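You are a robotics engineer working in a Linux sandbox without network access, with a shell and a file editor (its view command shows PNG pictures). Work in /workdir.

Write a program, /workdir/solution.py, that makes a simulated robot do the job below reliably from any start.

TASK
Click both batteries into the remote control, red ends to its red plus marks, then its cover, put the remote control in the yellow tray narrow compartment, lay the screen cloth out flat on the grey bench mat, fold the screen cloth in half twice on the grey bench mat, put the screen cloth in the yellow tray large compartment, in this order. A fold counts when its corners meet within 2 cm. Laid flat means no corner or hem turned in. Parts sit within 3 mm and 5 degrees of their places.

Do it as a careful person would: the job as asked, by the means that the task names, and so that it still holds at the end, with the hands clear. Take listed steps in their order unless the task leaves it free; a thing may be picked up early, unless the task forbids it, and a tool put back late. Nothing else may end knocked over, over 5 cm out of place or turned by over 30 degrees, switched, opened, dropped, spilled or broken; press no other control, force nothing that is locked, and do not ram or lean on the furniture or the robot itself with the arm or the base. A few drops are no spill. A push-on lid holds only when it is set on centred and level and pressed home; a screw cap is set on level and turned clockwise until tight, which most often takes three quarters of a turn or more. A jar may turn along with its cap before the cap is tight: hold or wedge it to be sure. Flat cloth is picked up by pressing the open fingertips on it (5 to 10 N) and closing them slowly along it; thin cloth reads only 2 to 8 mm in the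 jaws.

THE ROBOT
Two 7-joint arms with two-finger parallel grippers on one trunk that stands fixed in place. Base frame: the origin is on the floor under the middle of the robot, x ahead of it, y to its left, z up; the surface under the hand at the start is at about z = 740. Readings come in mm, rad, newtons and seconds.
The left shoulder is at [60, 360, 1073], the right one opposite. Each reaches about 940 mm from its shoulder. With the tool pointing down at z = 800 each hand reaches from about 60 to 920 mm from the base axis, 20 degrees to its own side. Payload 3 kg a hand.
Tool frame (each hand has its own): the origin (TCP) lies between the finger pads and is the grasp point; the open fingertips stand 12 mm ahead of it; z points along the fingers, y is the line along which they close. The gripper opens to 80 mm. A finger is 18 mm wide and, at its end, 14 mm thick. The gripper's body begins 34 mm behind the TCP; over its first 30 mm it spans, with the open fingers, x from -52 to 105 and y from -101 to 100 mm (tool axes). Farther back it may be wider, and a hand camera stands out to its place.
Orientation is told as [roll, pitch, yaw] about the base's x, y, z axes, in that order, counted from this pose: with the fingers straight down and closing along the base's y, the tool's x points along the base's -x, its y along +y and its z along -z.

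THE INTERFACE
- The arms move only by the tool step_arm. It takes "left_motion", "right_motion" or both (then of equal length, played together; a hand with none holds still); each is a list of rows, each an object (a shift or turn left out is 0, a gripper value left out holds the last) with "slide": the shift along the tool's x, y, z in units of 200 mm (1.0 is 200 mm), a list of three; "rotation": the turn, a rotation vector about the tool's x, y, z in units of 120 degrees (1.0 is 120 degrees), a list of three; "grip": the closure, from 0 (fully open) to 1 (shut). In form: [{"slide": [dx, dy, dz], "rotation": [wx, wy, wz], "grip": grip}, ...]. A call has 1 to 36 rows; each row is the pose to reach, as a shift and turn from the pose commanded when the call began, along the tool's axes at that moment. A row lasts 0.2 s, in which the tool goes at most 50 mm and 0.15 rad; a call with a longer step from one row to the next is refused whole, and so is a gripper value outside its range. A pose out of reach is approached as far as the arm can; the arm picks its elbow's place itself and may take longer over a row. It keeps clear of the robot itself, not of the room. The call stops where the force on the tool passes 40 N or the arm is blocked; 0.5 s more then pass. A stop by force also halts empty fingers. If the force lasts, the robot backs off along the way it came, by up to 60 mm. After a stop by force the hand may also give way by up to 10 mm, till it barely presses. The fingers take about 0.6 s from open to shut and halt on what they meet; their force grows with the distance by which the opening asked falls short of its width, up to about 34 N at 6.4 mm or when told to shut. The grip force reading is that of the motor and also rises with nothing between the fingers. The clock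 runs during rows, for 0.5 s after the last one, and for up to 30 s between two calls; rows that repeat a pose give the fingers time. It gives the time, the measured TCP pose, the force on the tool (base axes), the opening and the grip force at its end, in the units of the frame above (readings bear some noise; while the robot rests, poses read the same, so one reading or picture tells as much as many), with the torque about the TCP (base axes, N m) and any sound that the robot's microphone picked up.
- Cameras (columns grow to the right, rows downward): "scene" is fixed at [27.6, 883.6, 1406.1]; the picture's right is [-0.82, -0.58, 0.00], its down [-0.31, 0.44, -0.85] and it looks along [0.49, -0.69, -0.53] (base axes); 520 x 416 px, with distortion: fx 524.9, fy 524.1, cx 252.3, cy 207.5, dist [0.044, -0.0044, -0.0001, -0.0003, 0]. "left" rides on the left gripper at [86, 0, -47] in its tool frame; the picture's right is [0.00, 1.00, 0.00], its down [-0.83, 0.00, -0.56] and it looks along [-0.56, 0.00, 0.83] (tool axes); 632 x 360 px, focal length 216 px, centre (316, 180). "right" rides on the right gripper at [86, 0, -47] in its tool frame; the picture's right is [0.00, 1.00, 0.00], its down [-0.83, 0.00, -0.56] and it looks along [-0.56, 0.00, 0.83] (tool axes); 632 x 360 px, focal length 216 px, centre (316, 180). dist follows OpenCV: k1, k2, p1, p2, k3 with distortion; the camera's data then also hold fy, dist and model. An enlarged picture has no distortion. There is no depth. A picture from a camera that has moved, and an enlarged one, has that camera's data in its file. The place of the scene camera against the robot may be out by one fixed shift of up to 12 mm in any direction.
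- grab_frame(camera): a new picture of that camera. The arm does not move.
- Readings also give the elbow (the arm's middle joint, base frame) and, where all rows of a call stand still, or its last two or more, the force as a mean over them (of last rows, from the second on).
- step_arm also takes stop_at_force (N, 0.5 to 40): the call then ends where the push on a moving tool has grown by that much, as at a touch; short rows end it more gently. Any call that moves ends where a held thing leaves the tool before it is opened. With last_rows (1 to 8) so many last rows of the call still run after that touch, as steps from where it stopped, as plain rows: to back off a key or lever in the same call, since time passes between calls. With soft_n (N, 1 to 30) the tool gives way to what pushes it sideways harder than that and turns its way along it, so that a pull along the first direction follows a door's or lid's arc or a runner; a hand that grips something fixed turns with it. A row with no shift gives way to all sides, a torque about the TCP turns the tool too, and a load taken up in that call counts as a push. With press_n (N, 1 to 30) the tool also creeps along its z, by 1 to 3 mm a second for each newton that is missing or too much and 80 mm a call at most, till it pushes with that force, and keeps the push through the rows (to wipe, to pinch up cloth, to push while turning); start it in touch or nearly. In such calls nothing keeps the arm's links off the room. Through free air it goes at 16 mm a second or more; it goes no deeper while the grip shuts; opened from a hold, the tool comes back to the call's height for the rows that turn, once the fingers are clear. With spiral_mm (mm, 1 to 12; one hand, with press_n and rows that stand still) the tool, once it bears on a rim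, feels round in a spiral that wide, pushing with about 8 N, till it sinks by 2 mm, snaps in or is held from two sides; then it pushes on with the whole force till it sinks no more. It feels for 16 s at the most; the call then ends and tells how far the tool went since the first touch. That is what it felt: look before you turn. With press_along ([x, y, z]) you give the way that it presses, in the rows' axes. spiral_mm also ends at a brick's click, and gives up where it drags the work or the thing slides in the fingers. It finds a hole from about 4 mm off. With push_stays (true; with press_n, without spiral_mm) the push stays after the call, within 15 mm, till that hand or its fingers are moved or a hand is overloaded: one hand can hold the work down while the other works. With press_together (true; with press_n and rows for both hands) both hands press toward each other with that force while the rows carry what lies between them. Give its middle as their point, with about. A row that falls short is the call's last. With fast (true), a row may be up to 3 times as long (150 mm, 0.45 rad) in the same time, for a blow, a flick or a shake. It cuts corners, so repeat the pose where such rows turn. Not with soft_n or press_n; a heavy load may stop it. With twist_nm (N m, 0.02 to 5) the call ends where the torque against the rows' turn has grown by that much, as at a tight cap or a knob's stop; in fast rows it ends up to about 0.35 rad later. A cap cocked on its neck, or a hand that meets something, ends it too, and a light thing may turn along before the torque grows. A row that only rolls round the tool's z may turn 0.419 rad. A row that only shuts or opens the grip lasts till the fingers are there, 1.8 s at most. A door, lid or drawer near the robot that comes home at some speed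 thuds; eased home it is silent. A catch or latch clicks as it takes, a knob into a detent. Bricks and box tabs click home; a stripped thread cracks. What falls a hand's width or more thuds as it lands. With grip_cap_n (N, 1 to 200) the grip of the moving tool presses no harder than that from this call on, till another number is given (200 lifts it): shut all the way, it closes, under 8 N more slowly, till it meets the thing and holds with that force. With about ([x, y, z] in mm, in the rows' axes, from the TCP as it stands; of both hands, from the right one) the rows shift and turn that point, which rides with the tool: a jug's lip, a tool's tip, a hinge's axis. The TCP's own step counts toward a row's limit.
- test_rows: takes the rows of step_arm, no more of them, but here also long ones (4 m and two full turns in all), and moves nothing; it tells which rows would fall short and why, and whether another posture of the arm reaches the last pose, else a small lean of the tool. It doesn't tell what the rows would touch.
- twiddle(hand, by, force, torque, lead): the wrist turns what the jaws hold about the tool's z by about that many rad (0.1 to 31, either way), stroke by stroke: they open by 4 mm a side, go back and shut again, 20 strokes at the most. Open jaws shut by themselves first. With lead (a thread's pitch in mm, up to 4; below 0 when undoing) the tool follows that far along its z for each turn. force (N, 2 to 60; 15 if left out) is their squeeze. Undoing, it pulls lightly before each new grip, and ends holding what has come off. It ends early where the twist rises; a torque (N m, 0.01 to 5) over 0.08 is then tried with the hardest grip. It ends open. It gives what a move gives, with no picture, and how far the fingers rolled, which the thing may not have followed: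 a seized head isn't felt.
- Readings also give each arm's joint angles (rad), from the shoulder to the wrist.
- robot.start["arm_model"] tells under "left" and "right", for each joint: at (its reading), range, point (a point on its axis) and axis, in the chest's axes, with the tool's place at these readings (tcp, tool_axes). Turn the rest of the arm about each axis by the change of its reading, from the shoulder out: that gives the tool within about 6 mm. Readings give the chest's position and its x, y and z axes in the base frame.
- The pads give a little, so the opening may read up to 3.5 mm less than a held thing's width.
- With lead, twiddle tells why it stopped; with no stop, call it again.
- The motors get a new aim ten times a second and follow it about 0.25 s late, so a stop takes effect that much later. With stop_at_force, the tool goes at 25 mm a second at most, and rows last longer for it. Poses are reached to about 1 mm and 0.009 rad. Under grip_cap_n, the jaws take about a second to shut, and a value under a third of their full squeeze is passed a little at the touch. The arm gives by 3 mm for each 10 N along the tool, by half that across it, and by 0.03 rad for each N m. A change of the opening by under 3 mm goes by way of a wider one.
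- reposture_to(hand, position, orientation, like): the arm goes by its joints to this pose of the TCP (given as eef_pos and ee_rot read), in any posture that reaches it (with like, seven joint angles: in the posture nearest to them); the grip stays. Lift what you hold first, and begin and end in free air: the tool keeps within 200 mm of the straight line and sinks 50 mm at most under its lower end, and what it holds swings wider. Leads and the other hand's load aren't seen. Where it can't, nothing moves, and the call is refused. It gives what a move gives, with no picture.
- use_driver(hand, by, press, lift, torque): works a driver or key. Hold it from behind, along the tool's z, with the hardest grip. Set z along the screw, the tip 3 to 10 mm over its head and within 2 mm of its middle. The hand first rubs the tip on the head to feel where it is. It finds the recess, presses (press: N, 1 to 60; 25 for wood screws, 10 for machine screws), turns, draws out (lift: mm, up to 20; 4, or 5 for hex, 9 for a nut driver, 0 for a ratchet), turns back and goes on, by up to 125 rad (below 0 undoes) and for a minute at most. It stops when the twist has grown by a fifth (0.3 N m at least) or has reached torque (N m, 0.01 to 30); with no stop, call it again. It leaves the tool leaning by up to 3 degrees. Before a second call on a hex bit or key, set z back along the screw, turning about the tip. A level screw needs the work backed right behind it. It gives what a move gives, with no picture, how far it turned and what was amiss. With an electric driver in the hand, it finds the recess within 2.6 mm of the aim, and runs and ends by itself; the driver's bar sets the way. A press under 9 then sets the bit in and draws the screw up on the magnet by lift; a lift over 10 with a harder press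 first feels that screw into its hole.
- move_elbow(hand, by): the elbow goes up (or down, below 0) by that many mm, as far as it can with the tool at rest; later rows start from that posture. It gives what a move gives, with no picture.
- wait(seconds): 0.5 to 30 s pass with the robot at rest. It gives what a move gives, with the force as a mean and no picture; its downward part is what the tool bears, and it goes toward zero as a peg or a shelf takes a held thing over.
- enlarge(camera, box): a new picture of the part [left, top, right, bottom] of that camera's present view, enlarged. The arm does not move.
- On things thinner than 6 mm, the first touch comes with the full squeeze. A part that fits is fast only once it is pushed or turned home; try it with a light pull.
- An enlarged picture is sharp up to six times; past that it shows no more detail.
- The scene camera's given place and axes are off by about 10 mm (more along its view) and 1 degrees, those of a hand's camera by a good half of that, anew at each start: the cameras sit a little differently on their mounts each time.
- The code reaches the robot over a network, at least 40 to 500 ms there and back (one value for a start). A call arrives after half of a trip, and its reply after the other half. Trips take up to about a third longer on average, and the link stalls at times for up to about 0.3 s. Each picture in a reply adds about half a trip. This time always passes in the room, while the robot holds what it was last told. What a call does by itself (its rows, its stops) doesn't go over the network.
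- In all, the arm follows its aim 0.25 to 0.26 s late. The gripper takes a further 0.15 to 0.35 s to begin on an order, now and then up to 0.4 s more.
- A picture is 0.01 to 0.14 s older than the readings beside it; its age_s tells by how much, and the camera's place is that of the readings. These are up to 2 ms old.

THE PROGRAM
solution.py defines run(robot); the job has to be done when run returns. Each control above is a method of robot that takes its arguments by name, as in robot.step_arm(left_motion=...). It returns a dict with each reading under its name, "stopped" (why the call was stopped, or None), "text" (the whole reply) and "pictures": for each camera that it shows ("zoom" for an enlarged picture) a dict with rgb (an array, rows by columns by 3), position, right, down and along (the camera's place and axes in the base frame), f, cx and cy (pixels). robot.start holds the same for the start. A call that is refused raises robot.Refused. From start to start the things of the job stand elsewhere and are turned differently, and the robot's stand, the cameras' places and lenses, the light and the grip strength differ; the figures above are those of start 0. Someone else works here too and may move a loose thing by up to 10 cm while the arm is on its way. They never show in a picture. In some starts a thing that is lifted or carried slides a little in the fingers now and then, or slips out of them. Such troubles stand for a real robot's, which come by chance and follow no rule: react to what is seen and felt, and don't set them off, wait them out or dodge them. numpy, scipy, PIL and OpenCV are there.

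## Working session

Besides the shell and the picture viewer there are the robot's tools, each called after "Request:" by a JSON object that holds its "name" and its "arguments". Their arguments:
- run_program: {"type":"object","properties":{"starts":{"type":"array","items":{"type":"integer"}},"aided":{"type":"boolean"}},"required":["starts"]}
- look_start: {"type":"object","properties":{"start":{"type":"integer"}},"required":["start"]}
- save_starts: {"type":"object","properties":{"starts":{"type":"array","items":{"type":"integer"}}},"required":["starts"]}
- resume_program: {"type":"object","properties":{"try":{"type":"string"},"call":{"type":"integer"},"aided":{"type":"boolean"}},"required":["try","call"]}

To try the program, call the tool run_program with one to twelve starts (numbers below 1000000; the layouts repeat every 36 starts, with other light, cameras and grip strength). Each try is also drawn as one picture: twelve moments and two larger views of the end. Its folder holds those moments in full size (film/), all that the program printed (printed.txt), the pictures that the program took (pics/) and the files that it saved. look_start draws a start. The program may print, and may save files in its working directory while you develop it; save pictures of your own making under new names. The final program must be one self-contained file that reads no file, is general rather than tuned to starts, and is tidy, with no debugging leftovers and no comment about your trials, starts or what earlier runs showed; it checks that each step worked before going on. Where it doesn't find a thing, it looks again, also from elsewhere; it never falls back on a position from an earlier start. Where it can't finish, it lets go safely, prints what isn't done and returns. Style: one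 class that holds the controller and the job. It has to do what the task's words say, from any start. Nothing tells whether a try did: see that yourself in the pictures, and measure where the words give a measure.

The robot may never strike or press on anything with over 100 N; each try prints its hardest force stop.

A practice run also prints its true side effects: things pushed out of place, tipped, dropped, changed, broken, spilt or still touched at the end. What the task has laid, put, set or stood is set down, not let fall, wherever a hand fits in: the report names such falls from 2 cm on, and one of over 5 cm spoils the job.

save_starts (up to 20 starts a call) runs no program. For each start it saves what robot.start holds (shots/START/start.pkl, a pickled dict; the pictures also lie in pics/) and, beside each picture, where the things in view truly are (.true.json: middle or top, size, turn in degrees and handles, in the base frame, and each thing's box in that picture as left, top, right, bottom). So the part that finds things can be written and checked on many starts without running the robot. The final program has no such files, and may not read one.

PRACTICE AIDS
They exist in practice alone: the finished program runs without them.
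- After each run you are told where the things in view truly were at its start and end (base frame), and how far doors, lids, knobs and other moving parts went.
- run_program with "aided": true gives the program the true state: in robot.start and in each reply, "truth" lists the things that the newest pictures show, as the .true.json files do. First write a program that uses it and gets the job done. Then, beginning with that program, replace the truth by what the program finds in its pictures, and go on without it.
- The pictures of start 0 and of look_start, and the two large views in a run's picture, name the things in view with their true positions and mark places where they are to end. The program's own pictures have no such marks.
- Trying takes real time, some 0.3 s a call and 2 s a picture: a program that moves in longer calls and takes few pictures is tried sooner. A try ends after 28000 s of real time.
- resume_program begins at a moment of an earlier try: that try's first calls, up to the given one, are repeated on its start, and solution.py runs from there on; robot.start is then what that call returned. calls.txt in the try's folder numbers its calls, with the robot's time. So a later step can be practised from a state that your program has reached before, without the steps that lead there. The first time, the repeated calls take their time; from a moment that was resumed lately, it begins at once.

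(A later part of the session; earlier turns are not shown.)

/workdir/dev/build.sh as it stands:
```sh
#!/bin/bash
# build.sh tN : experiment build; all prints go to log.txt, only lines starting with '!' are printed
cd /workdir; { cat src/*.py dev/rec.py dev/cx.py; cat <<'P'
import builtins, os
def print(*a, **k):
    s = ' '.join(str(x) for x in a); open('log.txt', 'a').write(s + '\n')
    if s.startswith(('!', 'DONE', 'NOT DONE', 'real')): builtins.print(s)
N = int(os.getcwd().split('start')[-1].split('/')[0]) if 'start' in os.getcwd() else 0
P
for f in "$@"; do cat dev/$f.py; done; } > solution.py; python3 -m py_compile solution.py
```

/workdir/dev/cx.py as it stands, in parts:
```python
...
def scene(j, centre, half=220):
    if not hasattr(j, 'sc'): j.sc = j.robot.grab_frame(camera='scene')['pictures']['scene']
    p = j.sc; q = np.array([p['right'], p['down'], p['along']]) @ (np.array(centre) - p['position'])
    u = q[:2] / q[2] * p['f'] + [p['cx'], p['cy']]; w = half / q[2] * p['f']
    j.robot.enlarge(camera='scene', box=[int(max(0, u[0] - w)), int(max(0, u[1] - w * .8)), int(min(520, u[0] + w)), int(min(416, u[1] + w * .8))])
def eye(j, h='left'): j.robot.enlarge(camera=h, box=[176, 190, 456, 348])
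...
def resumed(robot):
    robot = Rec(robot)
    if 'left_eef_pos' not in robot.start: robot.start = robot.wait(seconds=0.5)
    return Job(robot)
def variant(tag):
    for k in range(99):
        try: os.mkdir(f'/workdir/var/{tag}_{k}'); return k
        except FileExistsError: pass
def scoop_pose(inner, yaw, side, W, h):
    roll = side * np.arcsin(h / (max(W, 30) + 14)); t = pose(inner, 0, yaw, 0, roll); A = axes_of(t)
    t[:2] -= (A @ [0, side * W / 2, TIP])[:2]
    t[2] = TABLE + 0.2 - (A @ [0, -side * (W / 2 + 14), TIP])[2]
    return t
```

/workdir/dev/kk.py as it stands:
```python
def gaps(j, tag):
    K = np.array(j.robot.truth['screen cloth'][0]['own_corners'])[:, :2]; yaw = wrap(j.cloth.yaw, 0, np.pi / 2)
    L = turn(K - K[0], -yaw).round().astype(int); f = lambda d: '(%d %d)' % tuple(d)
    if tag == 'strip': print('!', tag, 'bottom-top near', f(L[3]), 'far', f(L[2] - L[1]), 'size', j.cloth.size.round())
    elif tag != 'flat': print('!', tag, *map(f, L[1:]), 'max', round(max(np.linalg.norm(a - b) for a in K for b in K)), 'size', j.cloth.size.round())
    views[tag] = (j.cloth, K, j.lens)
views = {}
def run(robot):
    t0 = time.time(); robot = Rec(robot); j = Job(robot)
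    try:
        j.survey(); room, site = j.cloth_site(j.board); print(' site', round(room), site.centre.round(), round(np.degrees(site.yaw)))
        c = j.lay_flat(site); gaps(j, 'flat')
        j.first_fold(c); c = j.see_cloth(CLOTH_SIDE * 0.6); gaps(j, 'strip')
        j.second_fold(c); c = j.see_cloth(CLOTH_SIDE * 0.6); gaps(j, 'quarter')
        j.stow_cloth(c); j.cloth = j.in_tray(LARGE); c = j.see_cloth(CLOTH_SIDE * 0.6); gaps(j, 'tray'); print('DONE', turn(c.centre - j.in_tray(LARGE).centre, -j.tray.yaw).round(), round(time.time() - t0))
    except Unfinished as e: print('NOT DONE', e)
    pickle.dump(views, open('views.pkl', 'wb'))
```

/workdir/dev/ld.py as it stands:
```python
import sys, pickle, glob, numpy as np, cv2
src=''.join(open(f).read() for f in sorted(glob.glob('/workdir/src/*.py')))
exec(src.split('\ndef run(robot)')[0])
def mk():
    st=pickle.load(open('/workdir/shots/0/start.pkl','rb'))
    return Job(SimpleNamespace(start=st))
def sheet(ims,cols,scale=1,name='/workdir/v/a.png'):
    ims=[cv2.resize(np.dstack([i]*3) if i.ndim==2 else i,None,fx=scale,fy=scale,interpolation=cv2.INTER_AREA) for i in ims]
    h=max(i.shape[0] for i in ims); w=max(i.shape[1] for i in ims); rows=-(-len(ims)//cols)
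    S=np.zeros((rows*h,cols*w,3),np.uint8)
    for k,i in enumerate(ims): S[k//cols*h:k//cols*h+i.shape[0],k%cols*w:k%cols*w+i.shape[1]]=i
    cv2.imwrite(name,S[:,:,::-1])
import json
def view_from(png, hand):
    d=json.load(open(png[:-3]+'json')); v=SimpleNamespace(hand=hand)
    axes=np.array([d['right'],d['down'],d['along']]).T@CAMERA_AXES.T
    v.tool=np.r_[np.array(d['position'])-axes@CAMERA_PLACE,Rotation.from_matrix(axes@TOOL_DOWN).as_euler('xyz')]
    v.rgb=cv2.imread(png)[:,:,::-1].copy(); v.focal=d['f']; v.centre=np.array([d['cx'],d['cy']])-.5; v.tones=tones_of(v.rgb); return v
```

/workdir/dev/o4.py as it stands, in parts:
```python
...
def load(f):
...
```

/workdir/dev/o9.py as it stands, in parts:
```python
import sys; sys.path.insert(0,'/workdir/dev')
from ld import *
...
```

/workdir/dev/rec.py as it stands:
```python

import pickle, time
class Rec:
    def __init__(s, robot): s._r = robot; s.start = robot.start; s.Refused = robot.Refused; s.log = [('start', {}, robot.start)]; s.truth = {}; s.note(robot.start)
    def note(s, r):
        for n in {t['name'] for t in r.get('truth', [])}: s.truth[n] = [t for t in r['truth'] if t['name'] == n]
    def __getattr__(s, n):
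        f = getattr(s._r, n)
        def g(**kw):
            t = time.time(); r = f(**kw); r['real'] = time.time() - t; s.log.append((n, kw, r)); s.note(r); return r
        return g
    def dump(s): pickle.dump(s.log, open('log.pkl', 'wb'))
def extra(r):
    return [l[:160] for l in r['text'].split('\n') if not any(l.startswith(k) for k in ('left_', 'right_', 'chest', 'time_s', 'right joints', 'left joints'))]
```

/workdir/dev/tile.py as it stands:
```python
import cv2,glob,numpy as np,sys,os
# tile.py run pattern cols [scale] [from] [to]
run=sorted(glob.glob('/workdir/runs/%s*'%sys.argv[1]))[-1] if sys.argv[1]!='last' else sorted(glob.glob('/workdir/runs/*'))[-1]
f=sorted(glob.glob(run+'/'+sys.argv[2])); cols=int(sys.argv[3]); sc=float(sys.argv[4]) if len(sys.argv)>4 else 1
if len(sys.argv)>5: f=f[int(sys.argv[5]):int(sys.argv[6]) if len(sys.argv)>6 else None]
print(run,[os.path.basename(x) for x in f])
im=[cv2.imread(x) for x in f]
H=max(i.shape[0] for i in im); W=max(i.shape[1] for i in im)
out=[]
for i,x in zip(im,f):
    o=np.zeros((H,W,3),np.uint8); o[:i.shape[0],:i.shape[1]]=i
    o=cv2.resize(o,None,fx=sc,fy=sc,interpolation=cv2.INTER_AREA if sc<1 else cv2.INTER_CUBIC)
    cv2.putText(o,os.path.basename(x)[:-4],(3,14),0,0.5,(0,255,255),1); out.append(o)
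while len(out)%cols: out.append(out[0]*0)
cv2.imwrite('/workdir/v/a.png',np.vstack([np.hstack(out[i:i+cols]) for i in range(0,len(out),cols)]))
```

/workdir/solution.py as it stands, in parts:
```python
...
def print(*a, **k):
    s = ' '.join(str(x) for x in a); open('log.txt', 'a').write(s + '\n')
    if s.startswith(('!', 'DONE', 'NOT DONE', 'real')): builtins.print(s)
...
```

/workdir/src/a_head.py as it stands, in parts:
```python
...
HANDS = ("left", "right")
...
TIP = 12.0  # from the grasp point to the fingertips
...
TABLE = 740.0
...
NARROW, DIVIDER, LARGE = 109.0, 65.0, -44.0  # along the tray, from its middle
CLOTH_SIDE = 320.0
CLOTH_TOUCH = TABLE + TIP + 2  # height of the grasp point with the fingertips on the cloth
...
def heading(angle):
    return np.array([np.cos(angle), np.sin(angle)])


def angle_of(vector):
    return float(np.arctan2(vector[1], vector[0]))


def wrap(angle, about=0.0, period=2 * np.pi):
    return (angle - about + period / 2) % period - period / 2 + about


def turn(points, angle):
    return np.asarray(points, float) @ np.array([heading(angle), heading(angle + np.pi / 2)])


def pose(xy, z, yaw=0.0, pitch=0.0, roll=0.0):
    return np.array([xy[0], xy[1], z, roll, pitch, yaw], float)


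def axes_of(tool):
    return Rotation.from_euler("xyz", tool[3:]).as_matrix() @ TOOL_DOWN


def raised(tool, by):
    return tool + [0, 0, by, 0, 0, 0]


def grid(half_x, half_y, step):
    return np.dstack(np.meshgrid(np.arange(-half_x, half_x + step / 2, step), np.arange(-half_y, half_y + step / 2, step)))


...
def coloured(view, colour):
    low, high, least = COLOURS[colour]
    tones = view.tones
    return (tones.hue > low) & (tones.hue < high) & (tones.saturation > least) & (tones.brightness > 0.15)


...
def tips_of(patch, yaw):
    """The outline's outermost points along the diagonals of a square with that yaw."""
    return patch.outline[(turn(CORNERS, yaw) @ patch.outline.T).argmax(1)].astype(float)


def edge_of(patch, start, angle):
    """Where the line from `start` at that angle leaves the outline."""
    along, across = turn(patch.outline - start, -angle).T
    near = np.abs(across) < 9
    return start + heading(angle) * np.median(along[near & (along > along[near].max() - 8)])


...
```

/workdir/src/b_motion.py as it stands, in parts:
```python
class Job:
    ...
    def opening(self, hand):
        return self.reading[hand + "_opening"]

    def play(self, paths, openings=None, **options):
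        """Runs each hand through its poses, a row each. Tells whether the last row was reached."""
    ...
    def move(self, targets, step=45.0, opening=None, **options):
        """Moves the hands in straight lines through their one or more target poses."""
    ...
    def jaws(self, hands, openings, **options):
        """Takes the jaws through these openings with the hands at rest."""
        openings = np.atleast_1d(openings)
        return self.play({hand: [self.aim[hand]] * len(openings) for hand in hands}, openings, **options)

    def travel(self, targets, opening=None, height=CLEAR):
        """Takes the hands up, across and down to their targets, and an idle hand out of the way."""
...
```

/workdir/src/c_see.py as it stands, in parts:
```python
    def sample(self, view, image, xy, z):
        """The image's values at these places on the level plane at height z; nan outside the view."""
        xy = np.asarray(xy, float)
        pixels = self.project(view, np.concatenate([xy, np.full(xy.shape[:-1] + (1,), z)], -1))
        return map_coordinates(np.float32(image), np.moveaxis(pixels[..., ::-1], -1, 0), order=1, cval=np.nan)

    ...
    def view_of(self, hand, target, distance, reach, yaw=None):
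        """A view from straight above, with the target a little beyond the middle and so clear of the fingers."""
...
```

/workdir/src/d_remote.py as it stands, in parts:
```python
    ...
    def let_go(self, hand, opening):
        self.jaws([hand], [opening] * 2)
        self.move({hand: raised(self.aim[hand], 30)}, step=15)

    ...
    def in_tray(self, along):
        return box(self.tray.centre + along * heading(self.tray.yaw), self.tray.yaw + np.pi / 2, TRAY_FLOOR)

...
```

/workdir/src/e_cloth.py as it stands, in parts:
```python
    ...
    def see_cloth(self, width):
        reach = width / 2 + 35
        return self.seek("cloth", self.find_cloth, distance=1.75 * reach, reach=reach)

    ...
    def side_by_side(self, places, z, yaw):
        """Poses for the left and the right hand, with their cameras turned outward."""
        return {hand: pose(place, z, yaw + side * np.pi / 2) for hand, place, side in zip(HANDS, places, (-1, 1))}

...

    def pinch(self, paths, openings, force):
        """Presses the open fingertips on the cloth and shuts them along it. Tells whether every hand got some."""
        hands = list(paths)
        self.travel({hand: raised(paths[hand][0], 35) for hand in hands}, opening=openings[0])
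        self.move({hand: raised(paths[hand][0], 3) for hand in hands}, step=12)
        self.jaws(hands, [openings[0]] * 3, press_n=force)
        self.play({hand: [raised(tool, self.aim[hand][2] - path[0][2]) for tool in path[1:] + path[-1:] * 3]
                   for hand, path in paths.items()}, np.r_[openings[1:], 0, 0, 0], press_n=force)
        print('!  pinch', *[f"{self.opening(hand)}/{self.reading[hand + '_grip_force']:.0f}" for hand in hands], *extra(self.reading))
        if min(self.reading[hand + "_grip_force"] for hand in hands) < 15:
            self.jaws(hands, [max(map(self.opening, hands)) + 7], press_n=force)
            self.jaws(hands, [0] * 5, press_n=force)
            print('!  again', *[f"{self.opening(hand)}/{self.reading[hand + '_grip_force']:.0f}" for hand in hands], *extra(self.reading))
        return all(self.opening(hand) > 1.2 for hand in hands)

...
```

```bash
cd /workdir; cat > dev/s3.py <<'E'
V = {}
def rel(j, tag, yaw):
    K = np.array(j.robot.truth['screen cloth'][0]['own_corners'])[:, :2]; L = turn(K[1:] - K[0], -yaw).round().astype(int)
    print('!', tag, *['(%d %d)' % tuple(d) for d in L], 'max', round(max(np.linalg.norm(a - b) for a in K for b in K)), 'open', j.opening('left'), j.reading['left_grip_force'], extra(j.reading))
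def run(robot):
    j = resumed(robot); h = 'left'; k = variant('s3a')
    c, _, j.lens = pickle.load(open('/workdir/runs/040_start107/views.pkl', 'rb'))['quarter']
    eye(j); yaw = wrap(c.yaw, 0, np.pi / 2); rel(j, f'v{k} before', yaw)
    spin = 0 if k < 2 else np.pi / 2; out = yaw + np.pi / 2 - spin; e = edge_of(c, c.centre, out); u = heading(out)
    if k == 2:
        W = 56; t = pose(e - 17 * u, 755, yaw); j.travel({h: raised(t, 35)}, opening=W); j.move({h: raised(t, 3)}, step=12)
        j.jaws([h], [W] * 4, press_n=7, grip_cap_n=30); j.jaws([h], [0] * 8, press_n=7)
    else:
        W = 78 if k == 1 else 60; ty = out - np.pi / 2; Ws = np.linspace(W, 14, 7)
        path = [scoop_pose(e + (8 - W) * u, ty, -1, w, 3.5) for w in list(Ws) + [8]]
        j.travel({h: raised(path[0], 35)}, opening=W); j.move({h: raised(path[0], 3)}, step=12); j.jaws([h], [W] * 3, press_n=8)
        dz = j.aim[h][2] - path[0][2]; j.play({h: [raised(p, dz) for p in path[1:4]]}, Ws[1:4], press_n=8); eye(j)
        dz = j.aim[h][2] - path[3][2]; j.play({h: [raised(p, dz) for p in path[4:7]]}, Ws[4:7], press_n=8)
        dz = j.aim[h][2] - path[6][2]; j.play({h: [raised(path[7], dz)] * 5}, [0] * 5, press_n=8, grip_cap_n=30)
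    eye(j); rel(j, 'shut', yaw); t = j.aim[h].copy(); t[3] = 0; t[2] = 780; t[:2] += 8 * u
    j.move({h: t}, step=10); eye(j); rel(j, 'up', yaw); scene(j, np.r_[c.centre, 760], 130)
    if spin:
        j.move({h: [pose(c.centre + turn(t[:2] - c.centre, a) * (1 + 0.3 * a), 780, t[5] + a) for a in np.linspace(0, spin, 13)[1:]]}); eye(j); rel(j, 'turned', yaw + spin)
    t = j.aim[h].copy(); t[2] = 812; t[1] += 20; j.move({h: t}, step=12); eye(j); rel(j, 'high', yaw + spin); scene(j, np.r_[c.centre, 760], 130)
    tr = j.robot.truth['yellow tray large compartment'][0]; T = np.array(tr['top'][:2]); a = wrap(np.radians(tr['yaw']), 0, np.pi / 2); u = heading(a + np.pi / 2)
    f = lambda s, z: pose(T + u * s, z, wrap(a, t[5], np.pi / 2)); r = 65 if k == 2 else 48
    j.move({h: [f(-150, 812), f(-30, 812)]}, step=18); scene(j, np.r_[T, 780], 200); rel(j, 'rim', a + spin)
    j.move({h: [f(r - 26, 805), f(r, 763)]}, step=15); eye(j); rel(j, 'laid', a + spin)
    j.play({h: [f(r + (w - 8) / 2 * (k != 2), 763) for w in (20, 32, 44, 44)]}, [20, 32, 44, 44]); j.move({h: raised(j.aim[h], 80)})
    j.view_of(h, np.r_[T, 750], 300, 130, 0); rel(j, 'end', a + spin)
E
dev/build.sh s3
```

```text
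(no output)
```

Request:
{"name": "resume_program", "arguments": {"try": "040_start107", "call": 97, "aided": true}}

```text
start 107: the program ran to its end; ended at 196 s after 25 calls; force stops 0; side effects: none; picture: runs/042_start107/film.png
truly, at the start (base frame, mm): remote control middle [456.0, -308.0, 761.0], turned -165.0 degrees; battery middle [381.0, -260.0, 755.0], turned -165.0 degrees; battery middle [372.0, -225.0, 755.0], turned 15.0 degrees; battery cover middle [483.0, -216.0, 757.0], turned -171.0 degrees; yellow tray narrow compartment top [591.0, 453.0, 744.0], turned -87.0 degrees; screen cloth middle [539.0, 72.0, 753.0], its own corners [[446.0, -55.0, 741.0], [652.0, -11.0, 741.0], [627.0, 186.0, 744.0], [413.0, 145.0, 742.0]], 43% lying open; grey bench mat top [480.0, 111.0, 740.0], turned 0.0 degrees; yellow tray large compartment top [438.0, 446.0, 744.0], turned -87.0 degrees; remote board middle [445.0, -267.0, 745.0], turned 105.0 degrees; red loom middle [570.0, -436.0, 743.0]; yellow tray middle [482.0, 448.0, 752.0], turned -87.0 degrees; red plug middle [547.0, -518.0, 745.0], turned -85.0 degrees; yellow loom middle [670.0, -436.0, 743.0]; red plug middle [593.0, -518.0, 745.0], turned -95.0 degrees; yellow plug middle [647.0, -518.0, 745.0], turned -76.0 degrees; yellow plug middle [693.0, -518.0, 745.0], turned -109.0 degrees
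truly, at the end (base frame, mm): remote control middle [456.0, -308.0, 761.0], turned -165.0 degrees; battery middle [381.0, -260.0, 755.0], turned -165.0 degrees; battery middle [372.0, -225.0, 755.0], turned 15.0 degrees; battery cover middle [483.0, -216.0, 757.0], turned -171.0 degrees; yellow tray narrow compartment top [591.0, 453.0, 744.0], turned -87.0 degrees; screen cloth middle [441.0, 450.0, 751.0], its own corners [[360.0, 376.0, 747.0], [386.0, 357.0, 745.0], [370.0, 370.0, 745.0], [369.0, 378.0, 747.0]], 26% lying open; grey bench mat top [480.0, 111.0, 740.0], turned 0.0 degrees; yellow tray large compartment top [438.0, 446.0, 744.0], turned -87.0 degrees; yellow tray middle [482.0, 448.0, 752.0], turned -87.0 degrees; pilot bulb middle [550.0, 610.0, 765.0], turned -90.0 degrees; control knob middle [595.0, 610.0, 756.0], turned -40.0 degrees; red loom middle [570.0, -436.0, 743.0]; red plug middle [547.0, -518.0, 745.0], turned -85.0 degrees; fuse cap middle [647.0, 620.0, 761.0], turned -90.0 degrees; remote board middle [445.0, -267.0, 745.0], turned 105.0 degrees; screening can middle [700.0, 607.0, 778.0], turned -90.0 degrees
! v0 before (16 0) (5 4) (4 10) max 16 open 39.7 0.0 ['1.46 times; it has an f, cx and cy of its own']
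! shut (15 -4) (3 0) (3 7) max 16 open 10.9 22.6 []
! up (20 -15) (7 -4) (7 3) max 25 open 4.0 24.8 []
! high (20 -15) (7 -4) (7 3) max 25 open 4.0 24.5 []
! rim (24 -12) (11 -3) (10 2) max 27 open 4.0 24.5 []
! laid (24 -20) (10 -7) (8 2) max 31 open 4.9 27.4 []
! end (25 -20) (10 -7) (9 2) max 32 open 44.4 0.1 []
```

```bash
cd /workdir; python3 dev/tile.py last 'pics/*zoom.png' 3 0.62
```

```text
/workdir/runs/042_start107 ['122_zoom.png', '123_zoom.png', '130_zoom.png', '133_zoom.png', '136_zoom.png', '138_zoom.png', '140_zoom.png', '141_zoom.png', '143_zoom.png', '145_zoom.png', '150_zoom.png']
```

View /workdir/v/a.png

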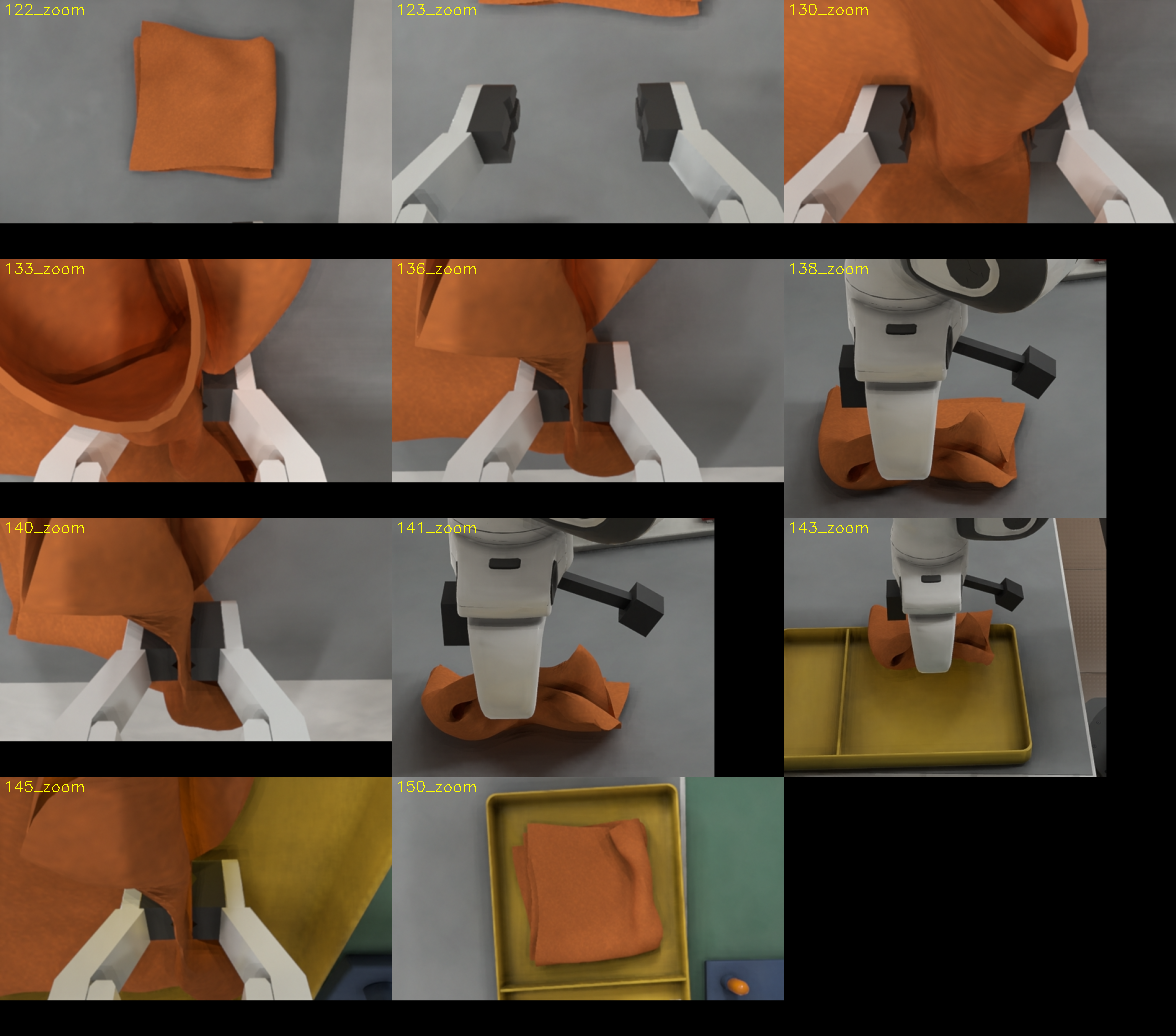

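Request:
{"name": "resume_program", "arguments": {"try": "040_start107", "call": 97, "aided": true}}

```text
start 107: the program ran to its end; ended at 196 s after 25 calls; force stops 0; side effects: none; picture: runs/043_start107/film.png
truly, at the start (base frame, mm): remote control middle [456.0, -308.0, 761.0], turned -165.0 degrees; battery middle [381.0, -260.0, 755.0], turned -165.0 degrees; battery middle [372.0, -225.0, 755.0], turned 15.0 degrees; battery cover middle [483.0, -216.0, 757.0], turned -171.0 degrees; yellow tray narrow compartment top [591.0, 453.0, 744.0], turned -87.0 degrees; screen cloth middle [539.0, 72.0, 753.0], its own corners [[446.0, -55.0, 741.0], [652.0, -11.0, 741.0], [627.0, 186.0, 744.0], [413.0, 145.0, 742.0]], 43% lying open; grey bench mat top [480.0, 111.0, 740.0], turned 0.0 degrees; yellow tray large compartment top [438.0, 446.0, 744.0], turned -87.0 degrees; remote board middle [445.0, -267.0, 745.0], turned 105.0 degrees; red loom middle [570.0, -436.0, 743.0]; yellow tray middle [482.0, 448.0, 752.0], turned -87.0 degrees; red plug middle [547.0, -518.0, 745.0], turned -85.0 degrees; yellow loom middle [670.0, -436.0, 743.0]; red plug middle [593.0, -518.0, 745.0], turned -95.0 degrees; yellow plug middle [647.0, -518.0, 745.0], turned -76.0 degrees; yellow plug middle [693.0, -518.0, 745.0], turned -109.0 degrees
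truly, at the end (base frame, mm): remote control middle [456.0, -308.0, 761.0], turned -165.0 degrees; battery middle [381.0, -260.0, 755.0], turned -165.0 degrees; battery middle [372.0, -225.0, 755.0], turned 15.0 degrees; battery cover middle [483.0, -216.0, 757.0], turned -171.0 degrees; yellow tray narrow compartment top [591.0, 453.0, 744.0], turned -87.0 degrees; screen cloth middle [438.0, 462.0, 751.0], its own corners [[358.0, 387.0, 748.0], [377.0, 378.0, 745.0], [362.0, 384.0, 746.0], [362.0, 390.0, 747.0]], 26% lying open; grey bench mat top [480.0, 111.0, 740.0], turned 0.0 degrees; yellow tray large compartment top [438.0, 446.0, 744.0], turned -87.0 degrees; yellow tray middle [482.0, 448.0, 752.0], turned -87.0 degrees; pilot bulb middle [550.0, 610.0, 765.0], turned -90.0 degrees; control knob middle [595.0, 610.0, 756.0], turned -40.0 degrees; red loom middle [570.0, -436.0, 743.0]; red plug middle [547.0, -518.0, 745.0], turned -85.0 degrees; fuse cap middle [647.0, 620.0, 761.0], turned -90.0 degrees; remote board middle [445.0, -267.0, 745.0], turned 105.0 degrees; screening can middle [700.0, 607.0, 778.0], turned -90.0 degrees
! v1 before (16 0) (5 4) (4 10) max 16 open 39.5 0.0 ['1.46 times; it has an f, cx and cy of its own']
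! shut (14 -5) (3 -2) (3 4) max 15 open 7.0 22.0 []
! up (15 -5) (4 -2) (3 5) max 16 open 5.6 22.0 []
! high (15 -4) (4 -1) (4 5) max 16 open 5.6 22.1 []
! rim (19 -9) (6 -3) (7 2) max 21 open 5.5 22.0 []
! laid (18 -10) (3 -3) (3 3) max 20 open 5.5 21.7 []
! end (19 -10) (4 -3) (4 3) max 21 open 43.4 0.0 []
```

Request:
{"name": "resume_program", "arguments": {"try": "040_start107", "call": 97, "aided": true}}

```text
start 107: the program ran to its end; ended at 201 s after 25 calls; force stops 0; side effects: none; picture: runs/044_start107/film.png
truly, at the start (base frame, mm): remote control middle [456.0, -308.0, 761.0], turned -165.0 degrees; battery middle [381.0, -260.0, 755.0], turned -165.0 degrees; battery middle [372.0, -225.0, 755.0], turned 15.0 degrees; battery cover middle [483.0, -216.0, 757.0], turned -171.0 degrees; yellow tray narrow compartment top [591.0, 453.0, 744.0], turned -87.0 degrees; screen cloth middle [539.0, 72.0, 753.0], its own corners [[446.0, -55.0, 741.0], [652.0, -11.0, 741.0], [627.0, 186.0, 744.0], [413.0, 145.0, 742.0]], 43% lying open; grey bench mat top [480.0, 111.0, 740.0], turned 0.0 degrees; yellow tray large compartment top [438.0, 446.0, 744.0], turned -87.0 degrees; remote board middle [445.0, -267.0, 745.0], turned 105.0 degrees; red loom middle [570.0, -436.0, 743.0]; yellow tray middle [482.0, 448.0, 752.0], turned -87.0 degrees; red plug middle [547.0, -518.0, 745.0], turned -85.0 degrees; yellow loom middle [670.0, -436.0, 743.0]; red plug middle [593.0, -518.0, 745.0], turned -95.0 degrees; yellow plug middle [647.0, -518.0, 745.0], turned -76.0 degrees; yellow plug middle [693.0, -518.0, 745.0], turned -109.0 degrees
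truly, at the end (base frame, mm): remote control middle [456.0, -308.0, 761.0], turned -165.0 degrees; battery middle [381.0, -260.0, 755.0], turned -165.0 degrees; battery middle [372.0, -225.0, 755.0], turned 15.0 degrees; battery cover middle [483.0, -216.0, 757.0], turned -171.0 degrees; yellow tray narrow compartment top [591.0, 453.0, 744.0], turned -87.0 degrees; screen cloth middle [437.0, 454.0, 751.0], its own corners [[512.0, 378.0, 748.0], [519.0, 397.0, 745.0], [515.0, 382.0, 746.0], [509.0, 380.0, 747.0]], 26% lying open; grey bench mat top [480.0, 111.0, 740.0], turned 0.0 degrees; yellow tray large compartment top [437.0, 446.0, 744.0], turned -87.0 degrees; yellow tray middle [482.0, 448.0, 752.0], turned -87.0 degrees; pilot bulb middle [550.0, 610.0, 765.0], turned -90.0 degrees; control knob middle [595.0, 610.0, 756.0], turned -40.0 degrees; red loom middle [570.0, -436.0, 743.0]; red plug middle [547.0, -518.0, 745.0], turned -85.0 degrees; fuse cap middle [647.0, 620.0, 761.0], turned -90.0 degrees; remote board middle [445.0, -267.0, 745.0], turned 105.0 degrees; control knob middle [597.0, 655.0, 756.0], turned -125.0 degrees
! v2 before (16 0) (5 4) (4 10) max 16 open 39.5 0.0 ['1.46 times; it has an f, cx and cy of its own']
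! shut (4 -2) (-7 1) (-5 7) max 13 open 3.1 25.3 []
! up (5 -2) (-7 1) (-5 7) max 13 open 3.1 25.6 []
! turned (5 -2) (-7 3) (-4 8) max 13 open 3.1 25.6 []
! high (5 -3) (-8 1) (-6 6) max 14 open 3.1 25.4 []
! rim (15 -14) (3 -11) (2 -1) max 21 open 3.1 25.1 []
! laid (12 -8) (-2 -4) (-3 3) max 18 open 3.1 25.3 []
! end (19 -8) (4 -3) (2 3) max 20 open 44.4 0.1 []
```

Request:
{"name": "resume_program", "arguments": {"try": "040_start107", "call": 97, "aided": true}}

```text
start 107: the program ran to its end; ended at 196 s after 26 calls; force stops 0; side effects: none; picture: runs/045_start107/film.png
truly, at the start (base frame, mm): remote control middle [456.0, -308.0, 761.0], turned -165.0 degrees; battery middle [381.0, -260.0, 755.0], turned -165.0 degrees; battery middle [372.0, -225.0, 755.0], turned 15.0 degrees; battery cover middle [483.0, -216.0, 757.0], turned -171.0 degrees; yellow tray narrow compartment top [591.0, 453.0, 744.0], turned -87.0 degrees; screen cloth middle [539.0, 72.0, 753.0], its own corners [[446.0, -55.0, 741.0], [652.0, -11.0, 741.0], [627.0, 186.0, 744.0], [413.0, 145.0, 742.0]], 43% lying open; grey bench mat top [480.0, 111.0, 740.0], turned 0.0 degrees; yellow tray large compartment top [438.0, 446.0, 744.0], turned -87.0 degrees; remote board middle [445.0, -267.0, 745.0], turned 105.0 degrees; red loom middle [570.0, -436.0, 743.0]; yellow tray middle [482.0, 448.0, 752.0], turned -87.0 degrees; red plug middle [547.0, -518.0, 745.0], turned -85.0 degrees; yellow loom middle [670.0, -436.0, 743.0]; red plug middle [593.0, -518.0, 745.0], turned -95.0 degrees; yellow plug middle [647.0, -518.0, 745.0], turned -76.0 degrees; yellow plug middle [693.0, -518.0, 745.0], turned -109.0 degrees
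truly, at the end (base frame, mm): remote control middle [456.0, -308.0, 761.0], turned -165.0 degrees; battery middle [381.0, -260.0, 755.0], turned -165.0 degrees; battery middle [372.0, -225.0, 755.0], turned 15.0 degrees; battery cover middle [483.0, -216.0, 757.0], turned -171.0 degrees; yellow tray narrow compartment top [591.0, 453.0, 744.0], turned -87.0 degrees; screen cloth middle [440.0, 459.0, 750.0], its own corners [[527.0, 385.0, 749.0], [521.0, 395.0, 745.0], [518.0, 384.0, 747.0], [514.0, 386.0, 748.0]], 26% lying open; grey bench mat top [480.0, 111.0, 740.0], turned 0.0 degrees; yellow tray large compartment top [438.0, 446.0, 744.0], turned -87.0 degrees; yellow tray middle [482.0, 448.0, 752.0], turned -87.0 degrees; pilot bulb middle [550.0, 610.0, 765.0], turned -90.0 degrees; control knob middle [595.0, 610.0, 756.0], turned -40.0 degrees; red loom middle [570.0, -436.0, 743.0]; red plug middle [547.0, -518.0, 745.0], turned -85.0 degrees; fuse cap middle [647.0, 620.0, 761.0], turned -90.0 degrees; remote board middle [445.0, -267.0, 745.0], turned 105.0 degrees; control knob middle [597.0, 655.0, 756.0], turned -125.0 degrees
! v3 before (16 0) (5 4) (4 10) max 16 open 39.5 0.0 ['1.46 times; it has an f, cx and cy of its own']
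! shut (13 3) (2 6) (1 12) max 15 open 9.7 25.7 []
! up (13 3) (1 6) (2 12) max 14 open 5.7 25.9 []
! turned (15 0) (5 7) (7 12) max 15 open 5.2 25.7 []
! high (15 3) (3 8) (4 13) max 15 open 5.2 24.9 []
! rim (10 7) (0 9) (1 14) max 14 open 5.2 25.3 []
! laid (10 5) (0 8) (1 13) max 13 open 5.8 26.4 []
! end (10 5) (-1 9) (2 13) max 13 open 43.6 0.1 []
```

```bash
cd /workdir
cat > /tmp/a.py <<'E'
import sys; sys.path.insert(0,'/workdir/dev')
from ld import *
j=mk(); ims=[]
for d in sorted(glob.glob('/workdir/runs/040_*')):
    try: v=pickle.load(open(d+'/views.pkl','rb'))
    except Exception as e: continue
    if 'strip' not in v: continue
    c,K,j.lens=v['strip']; yaw=wrap(c.yaw,0,np.pi)
    g=c.centre+turn(grid(175,32,0.5)+[0,-72],yaw)
    im=np.dstack([np.nan_to_num(j.sample(c.view,c.view.rgb[...,k],g,742)) for k in range(3)])
    im=np.clip(im*1.4,0,255).astype(np.uint8).copy()
    for k,p in enumerate(K):
        q=(turn(p-c.centre,-yaw)-[0,-72]+[175,32])*2; cv2.circle(im,tuple(np.int32(q)),2,(0,255,0) if k<2 else (0,0,255),-1)
    cv2.putText(im,d[-8:],(300,120),0,0.5,(255,255,255),1); ims.append(im)
sheet(ims,2)
E
python3 /tmp/a.py
```

```text
(no output)
```

View /workdir/v/a.png

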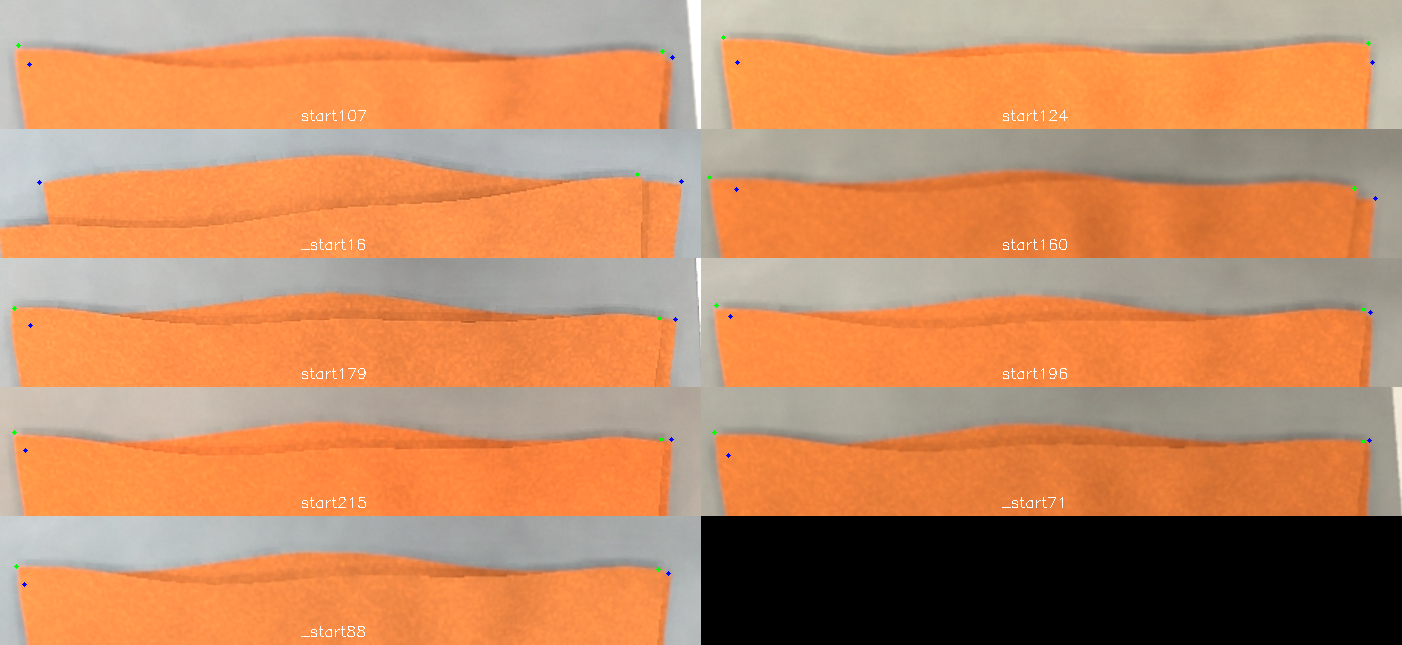

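```bash
cd /workdir; python3 - <<'E'
s=open('src/e_cloth.py').read()
i=s.index('    def pinch(self')
s=s[:i]+'''    def press_on(self, tools, opening, force):
        """Presses the open fingertips on the cloth."""
        self.travel({hand: raised(tool, 35) for hand, tool in tools.items()}, opening=opening)
        self.move({hand: raised(tool, 3) for hand, tool in tools.items()}, step=12)
        self.jaws(list(tools), [opening] * 4, press_n=force, grip_cap_n=30)

    def pinched(self, hands):
        print('!  pinch', *[f"{self.opening(hand)}/{self.reading[hand + '_grip_force']:.0f}" for hand in hands], *extra(self.reading))
        return all(self.opening(hand) > 1.2 for hand in hands)

    def fold(self, tools, opening, goal, way, k):
        """Lifts the cloth by two points of its fold line and lays it down along `way`, the line ending at the goal."""
        self.press_on(tools, opening, V['F' + k])
        if V['stepwise']:
            self.jaws(HANDS, np.arange(opening - 9, 8, -9), press_n=V['F' + k])
        self.jaws(HANDS, [0] * 8, press_n=V['F' + k])
        middle = np.mean([tool[:2] for tool in tools.values()], 0)

        def pair(place, z):
            return {hand: pose(place + tool[:2] - middle, z, tool[5]) for hand, tool in tools.items()}

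        if self.pinched(HANDS):
            self.move(pair(middle, 840), step=30)
            for back, z, step in V['lay' + k]:
                self.move(pair(goal - back * way, z), step=step)
            print('  laid', [self.opening(hand) for hand in tools], extra(self.reading))
        self.jaws(list(tools), [40, 40])
        self.move({hand: raised(self.aim[hand], 80) for hand in tools})

    def first_fold(self, cloth):
        yaw = wrap(cloth.yaw, 0, np.pi / 2)
        tips = tips_of(cloth, yaw)
        far, near = tips[:2].mean(0), tips[2:].mean(0)
        yaw, middle = angle_of(far - near), (far + near) / 2
        way = heading(yaw + np.pi / 2)
        middle = middle + V['bias1'] * way
        tools = {hand: pose(middle + side * (CLOTH_SIDE / 2 - V['inset']) * heading(yaw), CLOTH_TOUCH, yaw)
                 for hand, side in zip(HANDS, (1, -1))}
        self.fold(tools, V['W1'], middle + 75 * way, way, '1')

    def bare_margin(self, cloth, hem, yaw):
        """How far the lower layer sticks out at this point of its hem: the upper layer's edge casts a shadow."""
        view, band = cloth.view, hem + turn(grid(40, 20, 0.5) + [0, 20], yaw)
        inside = cv2.erode(np.uint8(coloured(view, "orange")), np.ones((5, 5)))
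        shades = self.sample(view, np.where(inside, view.tones.brightness, np.nan), band, cloth.z)
        rises = np.nan_to_num(shades[4:] / shades[:-4] - 1).mean(1)
        print('  rise', rises.max().round(3), 1 + rises.argmax() / 2, np.sort(rises)[-12].round(3))
        return 1 + rises.argmax() / 2 if rises.max() > 0.015 else 0.0

    def second_fold(self, cloth):
        tips = tips_of(cloth, wrap(cloth.yaw, 0, np.pi))
        yaw, middle = angle_of(tips[1] - tips[3]), (tips[1] + tips[3]) / 2
        along, across = heading(yaw), heading(yaw + np.pi / 2)
        middle = middle + V['bias2'] * along
        spine, hem = (edge_of(cloth, middle + 80 * across, yaw + side * np.pi / 2) for side in (1, -1))
        margin = self.bare_margin(cloth, hem, yaw)
        print('! margin', margin, 'middle width', np.linalg.norm(spine - hem).round(1))
        tools = self.side_by_side([spine - V['spine'] * across, hem + min(margin - 11.5, 8) * across], CLOTH_TOUCH, yaw)
        self.fold(tools, V['W2'], (tools["left"] + tools["right"])[:2] / 2 + 75 * along, along, '2')

    def stow_cloth(self, cloth):
        hand, yaw = "left", wrap(cloth.yaw, 0, np.pi / 2)
        spine = edge_of(cloth, cloth.centre, yaw)
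        openings = np.r_[np.linspace(V['W3'], 14, 7), 8]
        path = []
        for width in openings:
            tool = pose(spine + (V['out'] - V['W3']) * heading(yaw), TABLE, yaw - np.pi / 2, 0, -3.5 / (max(width, 30) + 14))
            axes = axes_of(tool)
            path.append(tool - np.r_[(axes @ [0, -width / 2, TIP])[:2], (axes @ [0, width / 2 + 14, TIP])[2], 0, 0, 0])
        self.press_on({hand: path[0]}, openings[0], 8)
        sunk = self.aim[hand][2] - path[0][2]
        self.play({hand: [raised(tool, sunk) for tool in path[1:] + path[-1:] * 4]}, np.r_[openings[1:-1], [0] * 5], press_n=8)
        if self.pinched([hand]):
            goal = self.in_tray(LARGE)
            goal.yaw = wrap(self.tray.yaw, 0, np.pi / 2)
            way = heading(goal.yaw + np.pi / 2)
            arm = path[-1][:2] + 8 * heading(yaw) - cloth.centre
            self.move({hand: pose(cloth.centre + arm, 780, yaw - np.pi / 2)}, step=10)
            self.move({hand: [pose(cloth.centre + turn(arm, swing) * (1 + 0.3 * swing), 780 + V['rise'] * swing, yaw - np.pi / 2 + swing)
                              for swing in np.linspace(0, np.pi / 2, 13)[1:]]})
            print('  turned', self.opening(hand))
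            self.move({hand: pose(self.aim[hand][:2] + 20 * way, V['lift'], yaw)}, step=12)
            self.move({hand: [pose(goal.centre - back * way, V['lift'], goal.yaw) for back in (150, 30)]}, step=18)
            self.move({hand: [pose(goal.centre + (V['rest'] - 26) * way, 805, goal.yaw), pose(goal.centre + V['rest'] * way, 763, goal.yaw)]}, step=15)
            print('  carried', self.opening(hand), extra(self.reading))
            self.play({hand: [self.aim[hand] + np.r_[way * (width - 8) / 2, 0, 0, 0, 0] for width in (20, 32, 44, 44)]}, [20, 32, 44, 44])
        self.let_go(hand, 44)
'''
open('src/e_cloth.py','w').write(s)
E
cat > /tmp/a.py <<'E'
import sys; sys.path.insert(0,'/workdir/dev')
from ld import *
j=mk(); ims=[]
for d in sorted(glob.glob('/workdir/runs/040_*')):
    try: v=pickle.load(open(d+'/views.pkl','rb'))
    except Exception as e: continue
    if 'strip' not in v: continue
    cloth,K,j.lens=v['strip']
    tips = tips_of(cloth, wrap(cloth.yaw, 0, np.pi)); yaw, middle = angle_of(tips[1] - tips[3]), (tips[1] + tips[3]) / 2
    hem=edge_of(cloth,middle+80*heading(yaw+np.pi/2),yaw-np.pi/2); print(d[-8:],end=' '); j.bare_margin(cloth,hem,yaw)
E
python3 /tmp/a.py
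cat > dev/k1.py <<'E'
L0 = [(175, 930, 30), (175, 900, 30), (115, 865, 20), (0, 762, 20)]
L1 = [(235, 928, 30), (0, 762, 20)]
L2 = [(205, 928, 30), (150, 880, 20), (0, 762, 20)]
V = dict(flat=0.93, slack=15, lay1=L0, lay2=L0, bias1=-5.5, inset=18, W1=44, F1=7, F2=6, stepwise=False, bias2=-4, spine=12, W2=56,
         W3=64, out=8, rest=42, lift=812, rise=0)
V.update([{}, dict(slack=11, rise=15), dict(lay1=L1, lay2=L1), dict(stepwise=True), dict(bias1=-7, W3=74, rest=32), dict(W2=46, W1=50, lay1=L2, lay2=L2, lift=826)][N // 36 % 6])
E
python3 - <<'E'
s=open('/workdir/dev/kk.py').read()
s=s.replace("L = turn(K - K[0], -yaw)","L = turn(K - K[0], -yaw - (tag == 'tray') * np.pi / 2)").replace("c = j.see_cloth(CLOTH_SIDE * 0.6); gaps(j, 'strip')","c = j.see_cloth(CLOTH_SIDE * 0.75); gaps(j, 'strip')")
open('/workdir/dev/kk.py','w').write(s)
E
dev/build.sh k1 kk; python3 -c "
L=[6,16,27,35,3,11,17,19,24,25,31,35]; print([l+36*(6+i%6) for i,l in enumerate(L)])"
```

```text
start107   rise 0.071 11.5 0.009
start124   rise 0.039 4.5 0.006
_start16   rise 0.05 23.5 0.012
start160   rise 0.036 4.5 0.012
start179   rise 0.104 12.5 0.007
start196   rise 0.053 12.0 0.008
start215   rise 0.075 12.5 0.008
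_start71   rise 0.076 10.0 0.008
_start88   rise 0.041 11.0 0.013
[222, 268, 315, 359, 363, 407, 233, 271, 312, 349, 391, 431]
```

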